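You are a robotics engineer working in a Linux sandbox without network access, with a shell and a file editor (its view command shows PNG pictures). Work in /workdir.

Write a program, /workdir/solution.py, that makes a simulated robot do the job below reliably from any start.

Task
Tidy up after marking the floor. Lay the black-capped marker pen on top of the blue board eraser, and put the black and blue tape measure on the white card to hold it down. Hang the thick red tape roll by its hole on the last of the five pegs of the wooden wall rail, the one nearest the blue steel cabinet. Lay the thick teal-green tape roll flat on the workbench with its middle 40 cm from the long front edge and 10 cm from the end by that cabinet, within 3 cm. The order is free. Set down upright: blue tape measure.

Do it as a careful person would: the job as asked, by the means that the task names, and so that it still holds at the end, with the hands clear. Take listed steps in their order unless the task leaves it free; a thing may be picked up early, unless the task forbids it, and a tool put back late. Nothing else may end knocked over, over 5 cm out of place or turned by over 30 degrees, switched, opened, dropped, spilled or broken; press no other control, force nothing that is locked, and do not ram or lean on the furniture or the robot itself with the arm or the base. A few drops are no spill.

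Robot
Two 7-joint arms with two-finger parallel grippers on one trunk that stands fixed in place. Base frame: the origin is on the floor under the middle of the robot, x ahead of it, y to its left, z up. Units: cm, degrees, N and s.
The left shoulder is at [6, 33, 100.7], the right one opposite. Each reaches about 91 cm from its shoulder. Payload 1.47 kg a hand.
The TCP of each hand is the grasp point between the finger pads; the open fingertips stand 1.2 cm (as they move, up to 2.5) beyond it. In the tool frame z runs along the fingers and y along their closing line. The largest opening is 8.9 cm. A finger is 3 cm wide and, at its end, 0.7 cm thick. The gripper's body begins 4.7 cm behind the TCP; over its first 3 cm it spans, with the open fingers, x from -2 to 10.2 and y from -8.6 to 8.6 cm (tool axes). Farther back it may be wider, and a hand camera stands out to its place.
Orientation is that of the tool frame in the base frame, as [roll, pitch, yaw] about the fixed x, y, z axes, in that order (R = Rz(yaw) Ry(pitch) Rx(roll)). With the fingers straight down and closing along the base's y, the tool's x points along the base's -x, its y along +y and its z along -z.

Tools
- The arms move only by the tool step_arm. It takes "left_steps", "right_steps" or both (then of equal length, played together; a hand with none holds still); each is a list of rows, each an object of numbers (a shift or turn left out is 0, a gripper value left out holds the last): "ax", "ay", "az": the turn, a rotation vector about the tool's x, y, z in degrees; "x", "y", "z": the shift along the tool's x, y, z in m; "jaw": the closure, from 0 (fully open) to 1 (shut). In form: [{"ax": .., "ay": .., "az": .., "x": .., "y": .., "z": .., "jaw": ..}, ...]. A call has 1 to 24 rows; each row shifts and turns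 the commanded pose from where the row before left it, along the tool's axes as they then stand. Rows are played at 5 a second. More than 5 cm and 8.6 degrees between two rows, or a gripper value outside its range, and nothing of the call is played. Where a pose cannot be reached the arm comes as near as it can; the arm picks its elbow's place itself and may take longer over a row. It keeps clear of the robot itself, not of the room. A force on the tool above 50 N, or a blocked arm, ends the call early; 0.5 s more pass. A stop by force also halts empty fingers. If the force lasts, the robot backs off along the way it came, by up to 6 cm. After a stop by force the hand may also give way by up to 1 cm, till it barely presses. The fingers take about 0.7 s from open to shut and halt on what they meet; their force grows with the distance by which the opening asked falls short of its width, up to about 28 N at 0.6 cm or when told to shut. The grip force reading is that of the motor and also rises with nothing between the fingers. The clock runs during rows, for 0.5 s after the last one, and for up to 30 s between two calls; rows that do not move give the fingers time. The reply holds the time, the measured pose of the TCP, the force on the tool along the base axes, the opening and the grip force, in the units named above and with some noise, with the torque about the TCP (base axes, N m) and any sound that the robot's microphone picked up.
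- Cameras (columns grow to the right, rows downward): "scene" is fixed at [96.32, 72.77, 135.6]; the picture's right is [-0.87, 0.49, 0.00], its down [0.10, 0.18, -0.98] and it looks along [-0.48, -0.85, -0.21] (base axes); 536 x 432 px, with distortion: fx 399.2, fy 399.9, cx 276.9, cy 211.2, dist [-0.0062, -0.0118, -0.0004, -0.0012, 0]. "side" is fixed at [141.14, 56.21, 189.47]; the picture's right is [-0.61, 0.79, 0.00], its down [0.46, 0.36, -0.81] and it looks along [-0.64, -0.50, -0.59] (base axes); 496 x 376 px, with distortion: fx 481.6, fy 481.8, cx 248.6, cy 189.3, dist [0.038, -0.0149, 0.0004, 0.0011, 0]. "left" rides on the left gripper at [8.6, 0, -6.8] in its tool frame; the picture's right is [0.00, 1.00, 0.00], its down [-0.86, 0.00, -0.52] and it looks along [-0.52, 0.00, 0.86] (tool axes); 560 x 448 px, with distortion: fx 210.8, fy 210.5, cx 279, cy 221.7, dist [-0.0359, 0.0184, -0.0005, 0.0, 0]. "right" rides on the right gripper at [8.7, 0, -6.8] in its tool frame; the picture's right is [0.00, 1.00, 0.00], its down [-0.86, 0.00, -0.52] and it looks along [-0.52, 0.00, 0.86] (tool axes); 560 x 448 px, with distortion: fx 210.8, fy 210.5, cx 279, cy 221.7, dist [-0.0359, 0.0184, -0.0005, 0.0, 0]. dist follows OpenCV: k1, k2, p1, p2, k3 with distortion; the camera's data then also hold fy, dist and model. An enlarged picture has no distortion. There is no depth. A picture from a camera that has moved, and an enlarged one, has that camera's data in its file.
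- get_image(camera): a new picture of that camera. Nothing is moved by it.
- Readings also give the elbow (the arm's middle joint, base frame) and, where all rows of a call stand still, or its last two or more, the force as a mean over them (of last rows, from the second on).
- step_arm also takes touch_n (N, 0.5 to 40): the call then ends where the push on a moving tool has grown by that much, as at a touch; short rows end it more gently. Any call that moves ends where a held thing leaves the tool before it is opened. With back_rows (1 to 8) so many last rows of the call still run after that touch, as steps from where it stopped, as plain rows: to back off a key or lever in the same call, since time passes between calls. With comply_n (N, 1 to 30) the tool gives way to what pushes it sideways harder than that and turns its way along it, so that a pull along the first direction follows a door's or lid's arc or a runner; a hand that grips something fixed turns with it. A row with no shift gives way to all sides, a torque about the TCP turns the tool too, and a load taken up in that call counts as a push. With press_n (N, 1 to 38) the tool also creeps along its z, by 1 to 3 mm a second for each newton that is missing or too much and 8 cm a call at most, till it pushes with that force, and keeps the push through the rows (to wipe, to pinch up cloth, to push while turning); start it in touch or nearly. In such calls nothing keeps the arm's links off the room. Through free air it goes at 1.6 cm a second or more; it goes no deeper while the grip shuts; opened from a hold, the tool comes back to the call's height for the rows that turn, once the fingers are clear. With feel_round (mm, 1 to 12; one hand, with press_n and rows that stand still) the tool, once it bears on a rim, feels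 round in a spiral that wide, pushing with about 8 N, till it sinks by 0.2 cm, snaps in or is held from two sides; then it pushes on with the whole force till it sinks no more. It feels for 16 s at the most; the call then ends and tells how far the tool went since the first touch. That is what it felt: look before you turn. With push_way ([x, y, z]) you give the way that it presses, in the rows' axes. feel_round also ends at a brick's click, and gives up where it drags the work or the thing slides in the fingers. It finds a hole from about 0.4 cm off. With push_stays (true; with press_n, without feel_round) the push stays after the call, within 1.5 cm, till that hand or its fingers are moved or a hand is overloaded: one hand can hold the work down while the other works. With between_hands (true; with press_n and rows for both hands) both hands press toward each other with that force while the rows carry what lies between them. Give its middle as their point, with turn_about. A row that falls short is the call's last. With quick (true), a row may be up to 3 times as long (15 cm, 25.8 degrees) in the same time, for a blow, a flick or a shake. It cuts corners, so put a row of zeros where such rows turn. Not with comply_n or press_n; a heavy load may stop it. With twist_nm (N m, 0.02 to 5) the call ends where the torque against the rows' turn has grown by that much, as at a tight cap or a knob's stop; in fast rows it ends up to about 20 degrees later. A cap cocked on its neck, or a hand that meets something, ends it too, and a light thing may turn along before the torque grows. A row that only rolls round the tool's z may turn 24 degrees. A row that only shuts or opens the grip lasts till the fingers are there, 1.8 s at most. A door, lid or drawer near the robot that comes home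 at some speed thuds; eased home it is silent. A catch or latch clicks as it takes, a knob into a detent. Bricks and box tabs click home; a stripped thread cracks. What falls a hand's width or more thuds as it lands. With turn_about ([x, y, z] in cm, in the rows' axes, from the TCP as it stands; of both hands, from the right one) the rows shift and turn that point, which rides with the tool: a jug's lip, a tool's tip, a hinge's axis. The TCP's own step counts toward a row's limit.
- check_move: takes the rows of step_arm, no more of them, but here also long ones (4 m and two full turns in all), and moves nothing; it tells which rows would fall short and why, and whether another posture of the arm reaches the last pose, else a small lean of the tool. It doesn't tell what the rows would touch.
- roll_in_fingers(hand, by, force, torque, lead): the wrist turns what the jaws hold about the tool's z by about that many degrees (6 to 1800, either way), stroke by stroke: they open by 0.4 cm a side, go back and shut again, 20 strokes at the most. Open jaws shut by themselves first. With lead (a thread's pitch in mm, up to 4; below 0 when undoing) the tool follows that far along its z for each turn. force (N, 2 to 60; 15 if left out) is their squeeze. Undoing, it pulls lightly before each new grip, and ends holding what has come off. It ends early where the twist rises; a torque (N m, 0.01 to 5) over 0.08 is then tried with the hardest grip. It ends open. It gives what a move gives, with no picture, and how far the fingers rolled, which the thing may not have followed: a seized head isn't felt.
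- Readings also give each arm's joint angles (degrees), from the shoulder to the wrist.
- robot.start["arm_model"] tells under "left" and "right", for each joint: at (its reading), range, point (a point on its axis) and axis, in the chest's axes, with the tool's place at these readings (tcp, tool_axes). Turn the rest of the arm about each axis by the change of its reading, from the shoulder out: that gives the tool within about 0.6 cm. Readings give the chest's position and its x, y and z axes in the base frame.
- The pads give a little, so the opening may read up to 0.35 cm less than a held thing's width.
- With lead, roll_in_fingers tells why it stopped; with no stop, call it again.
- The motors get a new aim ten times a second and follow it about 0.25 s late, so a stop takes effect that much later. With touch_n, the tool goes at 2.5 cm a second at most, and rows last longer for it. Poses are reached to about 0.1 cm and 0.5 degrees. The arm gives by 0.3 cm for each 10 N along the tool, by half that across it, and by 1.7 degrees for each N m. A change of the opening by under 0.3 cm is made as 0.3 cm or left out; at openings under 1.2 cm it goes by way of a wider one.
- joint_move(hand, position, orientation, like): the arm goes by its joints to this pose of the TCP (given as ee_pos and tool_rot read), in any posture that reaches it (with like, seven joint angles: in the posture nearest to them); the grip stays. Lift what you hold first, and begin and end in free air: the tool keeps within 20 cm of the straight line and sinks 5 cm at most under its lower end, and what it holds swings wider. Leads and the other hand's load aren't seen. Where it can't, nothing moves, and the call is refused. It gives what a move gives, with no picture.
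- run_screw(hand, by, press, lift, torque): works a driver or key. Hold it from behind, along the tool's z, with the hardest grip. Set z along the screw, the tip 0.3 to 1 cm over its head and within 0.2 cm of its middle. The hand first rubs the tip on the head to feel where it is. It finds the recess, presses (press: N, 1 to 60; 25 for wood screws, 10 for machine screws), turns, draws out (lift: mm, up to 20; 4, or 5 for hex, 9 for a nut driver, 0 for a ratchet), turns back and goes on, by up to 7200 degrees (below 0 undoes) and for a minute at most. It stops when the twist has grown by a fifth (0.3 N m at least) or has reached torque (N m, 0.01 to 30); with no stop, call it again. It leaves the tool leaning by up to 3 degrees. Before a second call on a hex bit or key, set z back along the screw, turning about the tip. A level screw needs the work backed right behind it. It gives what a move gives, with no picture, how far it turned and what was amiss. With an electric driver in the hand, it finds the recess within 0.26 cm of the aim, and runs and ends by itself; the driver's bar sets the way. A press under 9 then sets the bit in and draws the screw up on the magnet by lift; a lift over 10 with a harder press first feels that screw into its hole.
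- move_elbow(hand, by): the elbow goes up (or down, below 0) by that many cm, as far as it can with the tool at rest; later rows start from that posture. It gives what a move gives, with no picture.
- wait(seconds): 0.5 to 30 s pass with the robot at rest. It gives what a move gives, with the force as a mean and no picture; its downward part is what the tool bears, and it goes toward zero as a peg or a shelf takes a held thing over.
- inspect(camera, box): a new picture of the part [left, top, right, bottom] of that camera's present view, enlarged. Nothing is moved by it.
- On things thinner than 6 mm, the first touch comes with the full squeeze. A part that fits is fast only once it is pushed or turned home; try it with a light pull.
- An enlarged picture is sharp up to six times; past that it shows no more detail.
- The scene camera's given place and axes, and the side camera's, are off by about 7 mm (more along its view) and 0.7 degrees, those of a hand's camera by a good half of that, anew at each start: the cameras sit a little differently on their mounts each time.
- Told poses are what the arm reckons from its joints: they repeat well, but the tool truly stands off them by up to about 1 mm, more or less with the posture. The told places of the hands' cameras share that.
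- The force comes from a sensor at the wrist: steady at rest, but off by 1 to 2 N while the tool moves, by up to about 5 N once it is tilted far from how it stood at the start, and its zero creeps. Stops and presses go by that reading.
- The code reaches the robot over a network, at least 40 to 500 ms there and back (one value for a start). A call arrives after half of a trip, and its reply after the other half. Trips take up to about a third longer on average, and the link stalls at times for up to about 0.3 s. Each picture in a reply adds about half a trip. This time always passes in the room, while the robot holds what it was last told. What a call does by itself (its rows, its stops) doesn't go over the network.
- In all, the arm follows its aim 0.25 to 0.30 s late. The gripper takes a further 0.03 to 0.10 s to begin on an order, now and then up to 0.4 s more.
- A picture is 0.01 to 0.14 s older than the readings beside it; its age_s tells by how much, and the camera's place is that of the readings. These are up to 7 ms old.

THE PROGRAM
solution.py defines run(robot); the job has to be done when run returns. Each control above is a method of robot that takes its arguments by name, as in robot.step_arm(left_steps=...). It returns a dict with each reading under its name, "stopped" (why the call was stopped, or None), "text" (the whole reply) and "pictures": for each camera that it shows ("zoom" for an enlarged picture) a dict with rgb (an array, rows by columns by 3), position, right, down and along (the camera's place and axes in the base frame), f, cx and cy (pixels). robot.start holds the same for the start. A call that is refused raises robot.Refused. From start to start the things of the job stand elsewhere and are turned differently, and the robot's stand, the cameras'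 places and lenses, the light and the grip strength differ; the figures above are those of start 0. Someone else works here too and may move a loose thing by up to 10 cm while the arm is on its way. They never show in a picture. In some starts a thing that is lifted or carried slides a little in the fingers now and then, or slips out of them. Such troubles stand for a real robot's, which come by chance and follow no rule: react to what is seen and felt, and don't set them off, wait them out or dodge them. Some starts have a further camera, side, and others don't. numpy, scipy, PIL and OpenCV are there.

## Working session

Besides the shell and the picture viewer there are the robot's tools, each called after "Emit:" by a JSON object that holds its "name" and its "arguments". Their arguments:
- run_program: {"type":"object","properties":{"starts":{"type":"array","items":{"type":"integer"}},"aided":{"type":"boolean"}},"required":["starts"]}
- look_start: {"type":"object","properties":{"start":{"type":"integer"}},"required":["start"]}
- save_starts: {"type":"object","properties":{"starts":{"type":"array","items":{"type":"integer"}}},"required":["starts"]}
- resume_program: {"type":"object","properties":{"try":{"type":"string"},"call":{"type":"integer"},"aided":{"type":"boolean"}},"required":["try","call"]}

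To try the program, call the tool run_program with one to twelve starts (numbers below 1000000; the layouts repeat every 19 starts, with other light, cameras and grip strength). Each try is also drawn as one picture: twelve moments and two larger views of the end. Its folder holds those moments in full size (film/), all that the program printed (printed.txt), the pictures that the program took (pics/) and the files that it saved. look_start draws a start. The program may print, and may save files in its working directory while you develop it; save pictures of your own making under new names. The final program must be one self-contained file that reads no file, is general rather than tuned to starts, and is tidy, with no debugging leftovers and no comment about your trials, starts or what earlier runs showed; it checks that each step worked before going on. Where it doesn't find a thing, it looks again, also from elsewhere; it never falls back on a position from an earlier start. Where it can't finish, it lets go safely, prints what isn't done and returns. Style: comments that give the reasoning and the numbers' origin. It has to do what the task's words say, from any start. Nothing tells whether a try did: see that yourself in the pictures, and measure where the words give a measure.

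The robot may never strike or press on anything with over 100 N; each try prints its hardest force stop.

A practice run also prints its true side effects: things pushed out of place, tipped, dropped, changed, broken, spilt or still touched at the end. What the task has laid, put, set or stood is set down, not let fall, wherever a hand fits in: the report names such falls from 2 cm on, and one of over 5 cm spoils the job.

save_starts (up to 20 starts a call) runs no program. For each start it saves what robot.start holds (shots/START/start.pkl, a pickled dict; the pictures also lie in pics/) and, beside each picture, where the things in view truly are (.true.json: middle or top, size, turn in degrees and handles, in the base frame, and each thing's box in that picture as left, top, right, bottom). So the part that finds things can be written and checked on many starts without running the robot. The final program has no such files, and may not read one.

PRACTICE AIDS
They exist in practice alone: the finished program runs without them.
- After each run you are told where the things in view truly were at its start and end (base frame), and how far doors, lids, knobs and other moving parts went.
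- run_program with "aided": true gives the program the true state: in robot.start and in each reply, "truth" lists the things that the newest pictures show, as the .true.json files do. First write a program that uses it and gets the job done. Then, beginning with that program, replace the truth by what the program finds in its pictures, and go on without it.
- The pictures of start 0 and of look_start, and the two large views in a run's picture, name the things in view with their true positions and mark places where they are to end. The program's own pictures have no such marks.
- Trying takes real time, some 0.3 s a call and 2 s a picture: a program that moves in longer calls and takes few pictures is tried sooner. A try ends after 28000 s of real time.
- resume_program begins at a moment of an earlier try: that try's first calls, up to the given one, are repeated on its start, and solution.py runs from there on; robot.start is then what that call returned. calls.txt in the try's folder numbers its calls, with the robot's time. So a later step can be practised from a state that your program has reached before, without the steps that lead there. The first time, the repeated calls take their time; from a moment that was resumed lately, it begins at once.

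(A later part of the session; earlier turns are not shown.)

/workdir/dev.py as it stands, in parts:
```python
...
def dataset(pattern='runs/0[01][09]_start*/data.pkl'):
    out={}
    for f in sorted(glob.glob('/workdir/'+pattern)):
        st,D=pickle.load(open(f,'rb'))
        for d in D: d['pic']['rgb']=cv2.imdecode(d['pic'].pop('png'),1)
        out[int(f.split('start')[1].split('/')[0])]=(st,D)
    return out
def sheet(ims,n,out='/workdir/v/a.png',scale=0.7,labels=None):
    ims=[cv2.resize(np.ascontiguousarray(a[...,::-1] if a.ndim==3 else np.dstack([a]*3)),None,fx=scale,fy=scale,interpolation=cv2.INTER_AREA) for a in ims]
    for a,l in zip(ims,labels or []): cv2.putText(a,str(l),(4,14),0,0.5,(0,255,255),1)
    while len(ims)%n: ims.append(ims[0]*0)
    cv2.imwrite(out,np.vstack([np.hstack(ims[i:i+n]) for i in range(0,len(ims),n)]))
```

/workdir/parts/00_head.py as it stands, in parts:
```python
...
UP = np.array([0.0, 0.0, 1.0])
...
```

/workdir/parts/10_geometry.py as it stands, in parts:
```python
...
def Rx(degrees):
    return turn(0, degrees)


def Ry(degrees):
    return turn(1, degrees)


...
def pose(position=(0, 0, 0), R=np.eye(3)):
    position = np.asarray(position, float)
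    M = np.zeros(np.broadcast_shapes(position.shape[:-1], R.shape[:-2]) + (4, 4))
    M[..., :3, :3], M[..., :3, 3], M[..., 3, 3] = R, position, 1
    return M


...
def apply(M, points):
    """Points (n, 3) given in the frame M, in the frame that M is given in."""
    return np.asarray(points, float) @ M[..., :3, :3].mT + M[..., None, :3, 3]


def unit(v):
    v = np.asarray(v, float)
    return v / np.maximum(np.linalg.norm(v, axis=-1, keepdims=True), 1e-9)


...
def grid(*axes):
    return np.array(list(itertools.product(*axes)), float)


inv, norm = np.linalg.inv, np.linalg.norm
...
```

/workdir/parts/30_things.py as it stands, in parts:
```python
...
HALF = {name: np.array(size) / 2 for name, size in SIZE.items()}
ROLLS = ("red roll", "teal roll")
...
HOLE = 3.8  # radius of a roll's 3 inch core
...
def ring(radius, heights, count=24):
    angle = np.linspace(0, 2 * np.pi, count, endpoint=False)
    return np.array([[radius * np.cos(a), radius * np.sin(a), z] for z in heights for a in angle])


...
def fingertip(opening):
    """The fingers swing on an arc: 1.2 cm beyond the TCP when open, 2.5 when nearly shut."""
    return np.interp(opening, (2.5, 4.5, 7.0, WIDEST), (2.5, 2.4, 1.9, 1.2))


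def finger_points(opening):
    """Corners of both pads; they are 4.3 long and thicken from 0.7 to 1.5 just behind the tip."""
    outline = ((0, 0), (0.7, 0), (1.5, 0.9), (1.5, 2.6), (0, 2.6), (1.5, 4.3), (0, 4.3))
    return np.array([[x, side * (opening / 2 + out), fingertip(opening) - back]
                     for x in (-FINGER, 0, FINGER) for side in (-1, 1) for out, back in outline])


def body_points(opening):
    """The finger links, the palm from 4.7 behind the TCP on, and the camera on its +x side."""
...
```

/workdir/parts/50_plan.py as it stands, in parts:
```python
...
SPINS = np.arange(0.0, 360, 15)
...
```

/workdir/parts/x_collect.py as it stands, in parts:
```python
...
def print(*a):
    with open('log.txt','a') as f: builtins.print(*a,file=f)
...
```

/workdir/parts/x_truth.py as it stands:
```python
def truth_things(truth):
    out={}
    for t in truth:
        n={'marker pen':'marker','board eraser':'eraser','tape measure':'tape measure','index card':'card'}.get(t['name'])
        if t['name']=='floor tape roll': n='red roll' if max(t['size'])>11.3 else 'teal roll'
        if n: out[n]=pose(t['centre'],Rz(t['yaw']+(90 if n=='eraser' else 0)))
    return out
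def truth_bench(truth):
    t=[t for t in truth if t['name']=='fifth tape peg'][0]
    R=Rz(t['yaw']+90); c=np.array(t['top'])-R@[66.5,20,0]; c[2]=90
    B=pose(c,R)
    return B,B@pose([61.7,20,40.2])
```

View /workdir/v/a.png

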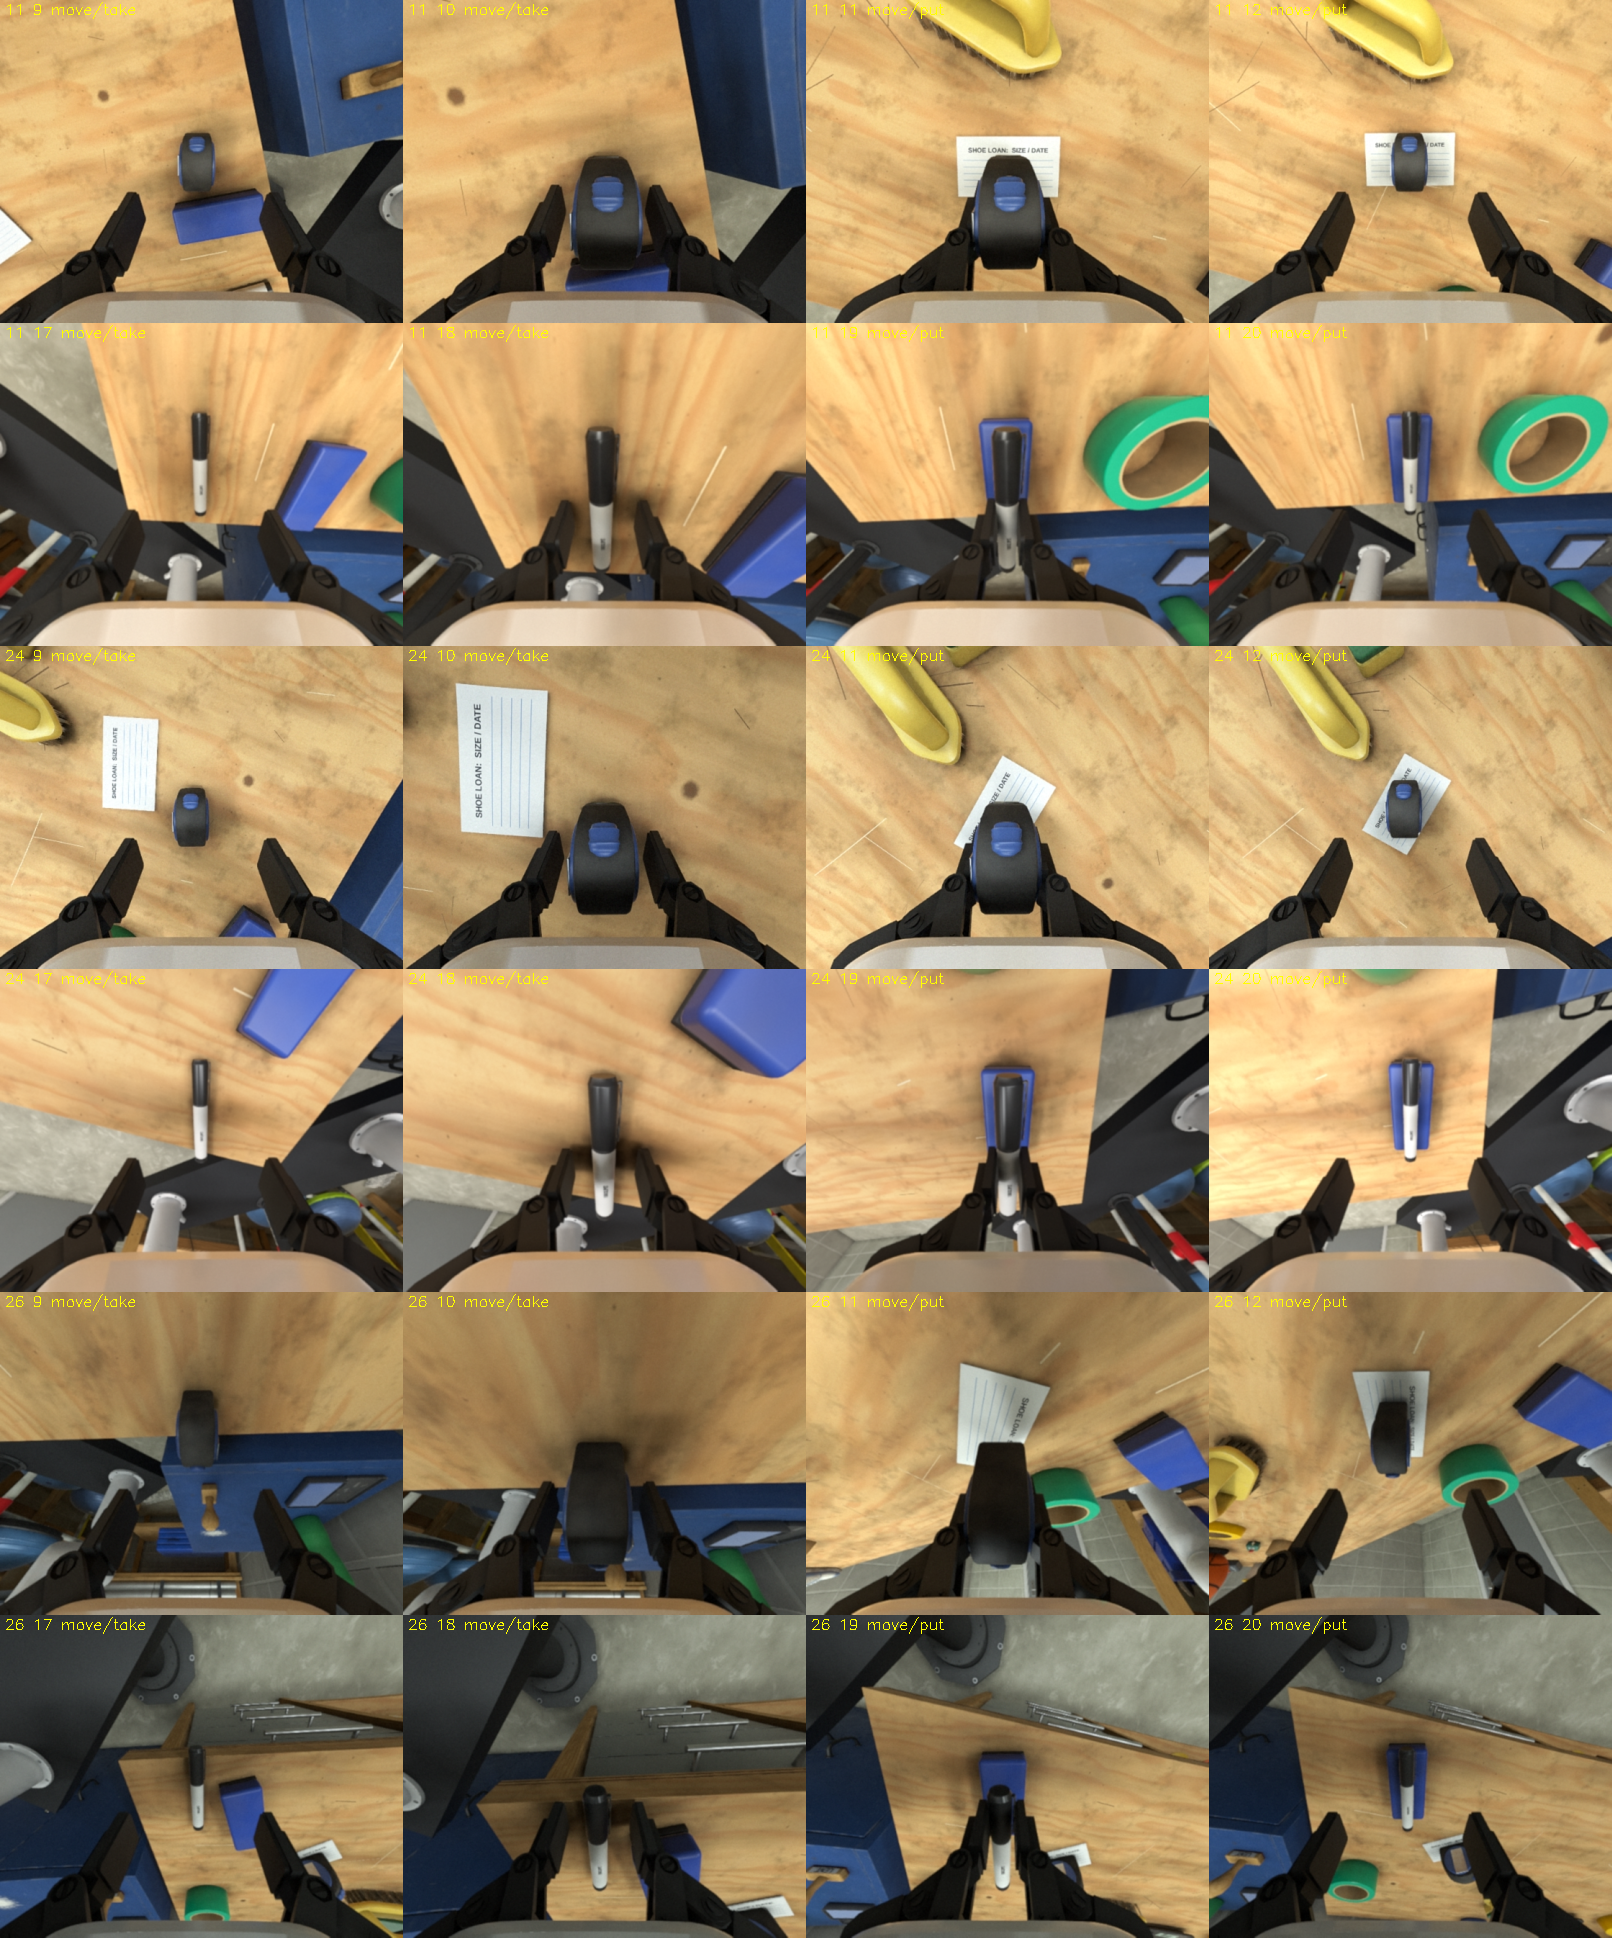

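```bash
cd /workdir && cat > t6.py <<'E'
exec(open('dev.py').read())
S=dataset()
def proj(p,P):
    c=(P-p['position'])@np.array([p['right'],p['down'],p['along']]).T
    x,y=c[...,0]/c[...,2],c[...,1]/c[...,2]; r=x*x+y*y; k=1+p['dist'][0]*r+p['dist'][1]*r*r
    return np.stack([p['cx']+p['f']*x*k,p['cy']+p['fy']*y*k],-1),c[...,2]
from collections import defaultdict
C=defaultdict(list)
for s,(st,D) in S.items():
    B,Pg=truth_bench(st['truth'])
    for k,d in enumerate(D):
        p=d['pic']; im=cv2.GaussianBlur(p['rgb'],(0,0),0.7).astype(float); T=truth_things(d['truth']); eye=np.array(p['position'])
        if 'wall' in d['tag'] or 'hang' in d['tag']: continue
        hsv=cv2.cvtColor(p['rgb'][:350],cv2.COLOR_RGB2HSV); w=(hsv[...,0]>8)&(hsv[...,0]<26)&(hsv[...,1]>60)&(hsv[...,2]>60)
        wl=np.median(im[:350][w][:,1])
        def add(c,P,N=None):
            if N is not None: P=P[(unit(eye-P)*N).sum(1)>0.35]
            q,z=proj(p,P); ok=(z>0)&(q[:,0]>2)&(q[:,0]<557)&(q[:,1]>2)&(q[:,1]<235)
            q=q[ok].round().astype(int)
            if len(q): C[c].append(np.c_[im[q[:,1],q[:,0]],np.full(len(q),wl),np.full(len(q),s)])
        for n,M in T.items():
            if d['held'] and list(d['held'].values())[0][0]==n or M[2,3]>110: continue
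            if n in ROLLS:
                add(n+' top',apply(M,ring(4.8,(2.5,)))); r=ring(HALF[n][0],(-1,1)); add(n+' side',apply(M,r),unit(r*[1,1,0])@M[:3,:3].T)
            if n=='eraser' and k<18: add(n,apply(M,grid((-4,0,4),(-1,1),(1.5,))))
            if n=='card' and k<11: add(n,apply(M,grid((-4,-2,0,2,4),(-2,0,2),(.1,))))
            if n=='tape measure': add(n,apply(M,grid((-1,0,1),(-.4,.4),(1,))))
            if n=='marker': add('m+',apply(M,grid((3,4,5),(0,),(0,)))); add('m-',apply(M,grid((-2,-3,-4,-5),(0,),(0,))))
        P=apply(B,grid(range(4,70,4),range(4,46,4),(0,))); 
        add('wood',P[np.all([norm(P-M[:3,3],axis=1)>13 for M in T.values()],0)])
        add('cabinet',apply(B,grid(range(36,60,4),range(-30,-20,3),(0,))))
for c,v in sorted(C.items()):
    v=np.vstack(v); R,G,Bl,wl=v.T[:4]; f=lambda x:np.percentile(x,(1,10,50,90,99)).round(2).tolist()
    print(f'{c:15s}',len(v),'r',f(np.log((R+8)/(G+8))),'b',f(np.log((Bl+8)/(G+8))),'l',f(v[:,:3].max(1)/wl))
E
python t6.py
```

```text
cabinet         485 r [-0.44, -0.41, -0.33, -0.25, 0.22] b [-0.46, 0.32, 0.4, 0.45, 0.47] l [0.42, 0.73, 0.82, 1.2, 1.5]
card            276 r [-0.05, -0.04, 0.0, 0.0, 0.02] b [-0.05, -0.02, 0.0, 0.0, 0.01] l [1.1, 1.26, 1.43, 1.59, 1.67]
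eraser          125 r [-0.37, -0.32, -0.22, -0.14, -0.1] b [0.34, 0.43, 0.54, 0.63, 0.66] l [0.7, 0.96, 1.1, 1.19, 1.24]
m+              91 r [-0.05, -0.03, 0.03, 0.07, 0.16] b [-0.24, -0.11, -0.04, 0.01, 0.07] l [0.16, 0.22, 0.31, 0.5, 0.72]
m-              90 r [-0.03, -0.01, 0.02, 0.06, 0.07] b [-0.13, -0.12, -0.05, 0.0, 0.01] l [0.38, 0.85, 1.27, 1.43, 1.55]
red roll side   151 r [0.39, 0.8, 1.23, 1.35, 1.42] b [-0.72, -0.59, -0.44, -0.34, -0.15] l [0.57, 0.76, 1.01, 1.25, 1.34]
red roll top    652 r [0.3, 0.63, 0.94, 1.13, 1.23] b [-0.36, -0.28, -0.18, -0.11, -0.04] l [0.96, 1.21, 1.34, 1.55, 1.62]
tape measure    254 r [-0.25, -0.17, 0.01, 0.08, 0.12] b [-0.21, -0.13, -0.04, 0.34, 0.42] l [0.2, 0.3, 0.49, 0.66, 0.91]
teal roll side  219 r [-1.2, -1.07, -0.75, -0.31, -0.06] b [-0.62, -0.56, -0.45, -0.38, -0.33] l [0.36, 0.44, 0.61, 0.78, 0.91]
teal roll top   555 r [-1.49, -1.39, -1.14, -0.78, -0.03] b [-0.38, -0.33, -0.27, -0.22, -0.19] l [0.68, 0.87, 1.08, 1.2, 1.3]
wood            4099 r [0.07, 0.15, 0.22, 0.27, 0.3] b [-0.51, -0.47, -0.4, -0.34, -0.3] l [1.06, 1.17, 1.3, 1.43, 1.53]
```

```bash
cd /workdir && cat > parts/60_view.py <<'E'
# ---------------------------------------------------------------------------------------------
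# How the things look, and what one picture says about a pose
# ---------------------------------------------------------------------------------------------

def ramp(x, zero, one):
    return np.clip((x - zero) / (one - zero), 0, 1)


def prism(outline, low, high, count=2500):
    """Random points on a convex prism along z, each with its share of the surface as a vector."""
    rng = np.random.default_rng(0)
    edges = np.roll(outline, -1, 0) - outline
    lengths, fans = norm(edges, axis=1), (outline[:, 0] * edges[:, 1] - outline[:, 1] * edges[:, 0]) / 2
    areas = np.concatenate([lengths * (high - low), fans, fans])
    face = np.searchsorted(np.cumsum(areas), (np.arange(count) + 0.5) / count * areas.sum())
    kind, i = np.divmod(face, len(outline))
    a, b = rng.random((2, count))
    side = (kind == 0)[:, None]
    rim = outline[i] + a[:, None] * edges[i]
    points = np.where(side, np.c_[rim, low + b * (high - low)], np.c_[rim * np.sqrt(b)[:, None], np.where(kind == 1, low, high)])
    normals = np.where(side, unit(np.c_[edges[i, 1], -edges[i, 0], 0 * a]), np.outer(2 * kind - 3, UP))
    order = rng.permutation(count)
    return points[order], normals[order] * areas.sum() / count


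class Looks:
    """A thing's surface, as points with the colours that they may show, and the ways it can lie."""

    def __init__(self, name):
        a, b, c = HALF[name]
        self.rests, self.spins = [np.eye(3)], SPINS[:12]  # most look alike after half a turn
        if name in ROLLS:
            points, facets = prism(ring(a, (0,), 48)[:, :2], -c, c)
            tape = norm(points[:, :2], axis=1) > HOLE + 0.2  # the brown core tells nothing
            points, facets = points[tape], facets[tape]
            self.palettes, paint = [(name.split()[0],)], 0 * points[:, 0]
            self.rests.append(Ry(90))
        elif name == "marker":  # a black cap, a white barrel and a short black tail
            points, facets = (part @ Ry(90).T for part in prism(ring(b, (0,), 16)[:, :2], -a, a))
            self.palettes, paint = [("dark",), ("white",)], (points[:, 0] < 1.9) & (points[:, 0] > 0.6 - a)
            self.spins = SPINS
        elif name == "tape measure":  # square below, round above; a label or the clip on each blue disc
            arc = ring(a - 0.15, (0,), 24)[:13, :2] * [1, (2 * c - 3.3) / a] + [0, 3.2 - c]
            points, facets = (part @ Rx(90).T for part in prism(np.vstack([arc, [0.15 - a, -c], [a - 0.15, -c]]), 0.1 - b, b - 0.1))
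            disc = (norm(points[:, ::2], axis=1) < 2.7) | (np.abs(points[:, 0] * points[:, 1]) < 0) 
            button = (points[:, 2] > 1.6) & (np.abs(points[:, 1]) < 0.9) & (np.abs(points[:, 0]) > 0.8)
            self.palettes, paint = [("dark",), ("dark", "blue"), ("dark", "blue", "white")], button + 2 * (disc & ~button)
            self.rests += [Rx(90), Ry(90)]
        else:
            points, facets = prism(np.array([[a, b], [-a, b], [-a, -b], [a, -b]]), -c, c)
            self.palettes = [("white",)] if name == "card" else [("blue",), ("blue", "dark")]  # felt below
            paint = (points[:, 2] < 0.2) & (name == "eraser")
        self.points, self.facets, self.paint = points, facets, paint.astype(int)
        self.colours = set().union(*self.palettes)


LOOKS = {name: Looks(name) for name in ("red roll", "teal roll", "card", "eraser", "tape measure", "marker")}


class View:
    """A hand camera's picture, sorted into the colours that matter."""

    def __init__(self, picture):
        self.eye = np.array(picture["position"])
        self.axes = np.array([picture["right"], picture["down"], picture["along"]])
        self.focal = np.array([picture["f"], picture.get("fy", picture["f"])])
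        self.middle = np.array([picture["cx"], picture["cy"]])
        self.bend = picture.get("dist", (0, 0))[:2]
        self.size = np.array(picture["rgb"].shape[1::-1])
        self.blind = np.zeros(picture["rgb"].shape[:2], bool)
        self.seen = set()

        # Hues are told by channel ratios and brightness by the wood's, so exposure drops out.
        r, g, b = cv2.split(cv2.GaussianBlur(picture["rgb"].astype(np.float32), (0, 0), 0.8) + 8)
        redder, bluer, peak = np.log(r / g), np.log(b / g), np.maximum(np.maximum(r, g), b)
        woody = (redder > 0.05) & (redder < 0.4) & (bluer < -0.25)
        level = np.percentile(g[woody], 60) if woody.mean() > 0.02 else np.median(g)
        self.warmth = (r - b) / (peak + 0.5 * level)  # wood 0.35, in deep shadow 0.2; grey under 0.12
        red, blue = ramp(redder, 0.45, 0.7), ramp(bluer, 0.1, 0.28)
        teal = ramp(redder, -0.05, -0.4) * ramp(bluer, 0.0, -0.15)
        grey = ramp(self.warmth, 0.19, 0.11) * (1 - blue) * (1 - teal)
        light = ramp(peak / level, 0.55, 0.9)
        yellow = ramp(bluer + 1.1 * redder, -0.33, -0.45)
        self.colour = {"red": red, "teal": teal, "blue": blue, "white": grey * light, "dark": grey * (1 - light),
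                       "wood": ramp(self.warmth, 0.14, 0.22) * (1 - red) * (1 - yellow)}

    def project(self, points):
        """Pixels of points (..., 3); what is behind or far beside the camera lands outside the picture."""
        local = (points - self.eye) @ self.axes.T
        flat = local[..., :2] / np.maximum(local[..., 2:], 1e-3)
        r2 = np.minimum(flat[..., :1] ** 2 + flat[..., 1:] ** 2, 4)
        pixels = self.middle + self.focal * flat * (1 + r2 * (self.bend[0] + r2 * self.bend[1]))
        return np.where(local[..., 2:] > 0.5, pixels, -9)

    def read(self, images, points, layer=0):
        """Values of an image, or of those layers of several, at the points; 0 outside the picture."""
        pixels = self.project(points)
        inside = (pixels > 0).all(-1) & (pixels < self.size - 1).all(-1)
        u, v = np.moveaxis((pixels * inside[..., None] + 0.5).astype(int), -1, 0)
        return images.reshape(-1, *self.blind.shape)[layer, v, u] * inside

    def outline(self, points, grow=0):
        """Mask of the points' convex hull in the picture, grown by some pixels."""
        mask = np.zeros(self.blind.shape, np.uint8)
        points = points[(points - self.eye) @ self.axes[2] > 1]
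        if len(points) > 2:
            hull = cv2.convexHull(self.project(points).clip(-9000, 9000).round().astype(np.int32))
            cv2.fillConvexPoly(mask, hull, 1)
            cv2.polylines(mask, [hull], True, 1, max(1, 2 * grow))
        return mask > 0

    def rays(self):
        v, u = np.indices(self.blind.shape)
        flat = (np.dstack([u, v]) - self.middle) / self.focal
        r2 = (flat ** 2).sum(-1, keepdims=True)
        return unit(np.dstack([flat / (1 + r2 * (self.bend[0] + r2 * self.bend[1])), np.ones(u.shape)]) @ self.axes)


class Evidence:
    """What a view says for (+1) or against (-1) a thing's colours at each pixel; 0 where it cannot tell."""

    def __init__(self, view, name, hiders, off_bench):
        self.view, self.name, self.looks = view, name, LOOKS[name]
        unsure = {colour: off_bench & (name not in ROLLS) for colour in self.looks.colours}
        hidden = view.blind.copy()
        for other, mask in hiders.items():
            hidden |= mask
            for colour in self.looks.colours & LOOKS[other].colours:
                unsure[colour] = unsure[colour] | mask
        layers = []
        for palette in (*self.looks.palettes, self.looks.colours):
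            match = np.minimum(sum(view.colour[c] for c in palette), 1)
            sure = np.minimum(sum(view.colour[c] * ~(unsure[c] | view.blind) for c in palette), 1)
            layers.append(cv2.GaussianBlur(sure - (1 - match) * ~hidden, (0, 0), 1.2))
        self.layers = np.array(layers)
        self.own = np.maximum(self.layers[-1], 0)

    def weigh(self, M, count=None, grow=0.0):
        """Surface points of poses (..., 4, 4), and the part of the picture that each stands for."""
        scale = 1 + grow / HALF[self.name]
        points, facets = self.looks.points[:count] * scale, self.looks.facets[:count] * scale.prod() / scale
        eye = ((self.view.eye - M[..., :3, 3])[..., None, :] @ M[..., :3, :3])
        sight = eye - points
        area = np.maximum((sight * facets).sum(-1), 0) / (sight * sight).sum(-1) ** 1.5
        return apply(M, points), area

    def score(self, M, count=None):
        points, area = self.weigh(M, count)
        return (area * self.view.read(self.layers, points, self.looks.paint[:count])).sum(-1)

    def judge(self, M, count=None):
        """The share of the outline that the picture shows, and the fit there: 1 at best, less where
        the colours are wrong or go on beyond the outline, as within something larger."""
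        points, area = self.weigh(M, count)
        votes = area * self.view.read(self.layers, points, self.looks.paint[:count])
        shown, whole = np.abs(votes).sum(-1), area.sum(-1)
        wider, wider_area = self.weigh(M, count, 1.2)
        beyond = (wider_area * self.view.read(self.own, wider)).sum(-1) - (area * self.view.read(self.own, points)).sum(-1)
        beyond = np.maximum(beyond, 0) / (wider_area.sum(-1) - whole)
        return shown / whole, votes.sum(-1) / (shown + 1e-9) - 1.5 * beyond

    def refine(self, M, moves, step=0.8):
        """Climb to the best pose; moves(M, steps) gives its neighbours, a step being about a cm."""
        steps = grid(*[(0, -1, 1)] * 3)
        for _ in range(25):
            tried = moves(M, step * steps)
            best = self.score(tried, 800 if step > 0.3 else None).argmax()
            M, step = tried[best], step if best else step / 2
            if step < 0.07:
                break
        return M


E
cat > t7.py <<'E'
exec(open('dev.py').read())
S=dataset()
ims=[]
for s,k in ((11,9),(11,10),(11,11),(24,17),(24,18),(26,17),(7,6),(34,12),(36,20)):
    d=S[s][1][k]; v=View(d['pic']); im=d['pic']['rgb'].copy(); r=d['reading']; h=d['hand']
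    M=pose(r[h+'_ee_pos'],Rotation.from_euler('xyz',r[h+'_tool_rot'],degrees=True).as_matrix()); op=r[h+'_opening']
    def draw(P,c):
        m=v.outline(P).astype(np.uint8); cv2.drawContours(im,cv2.findContours(m,0,1)[0],-1,c,1)
    for sd in (-1,1):
        f=finger_points(op); f=f[f[:,1]*sd>0]; draw(apply(M,f),(0,255,0))
        l=body_points(op)[:12]; l=l[l[:,1]*sd>0]; draw(apply(M,np.vstack([l,f[f[:,2]<fingertip(op)-4]])),(255,255,0))
    for n,T in truth_things(d['truth']).items():
        L=LOOKS[n]; draw(apply(T,L.points),(255,0,255))
        if n=='marker': draw(apply(T,L.points[L.paint==1]),(0,255,255))
    ims.append(im)
sheet(ims,3,scale=1)
E
python t7.py
```

```text
(no output)
```

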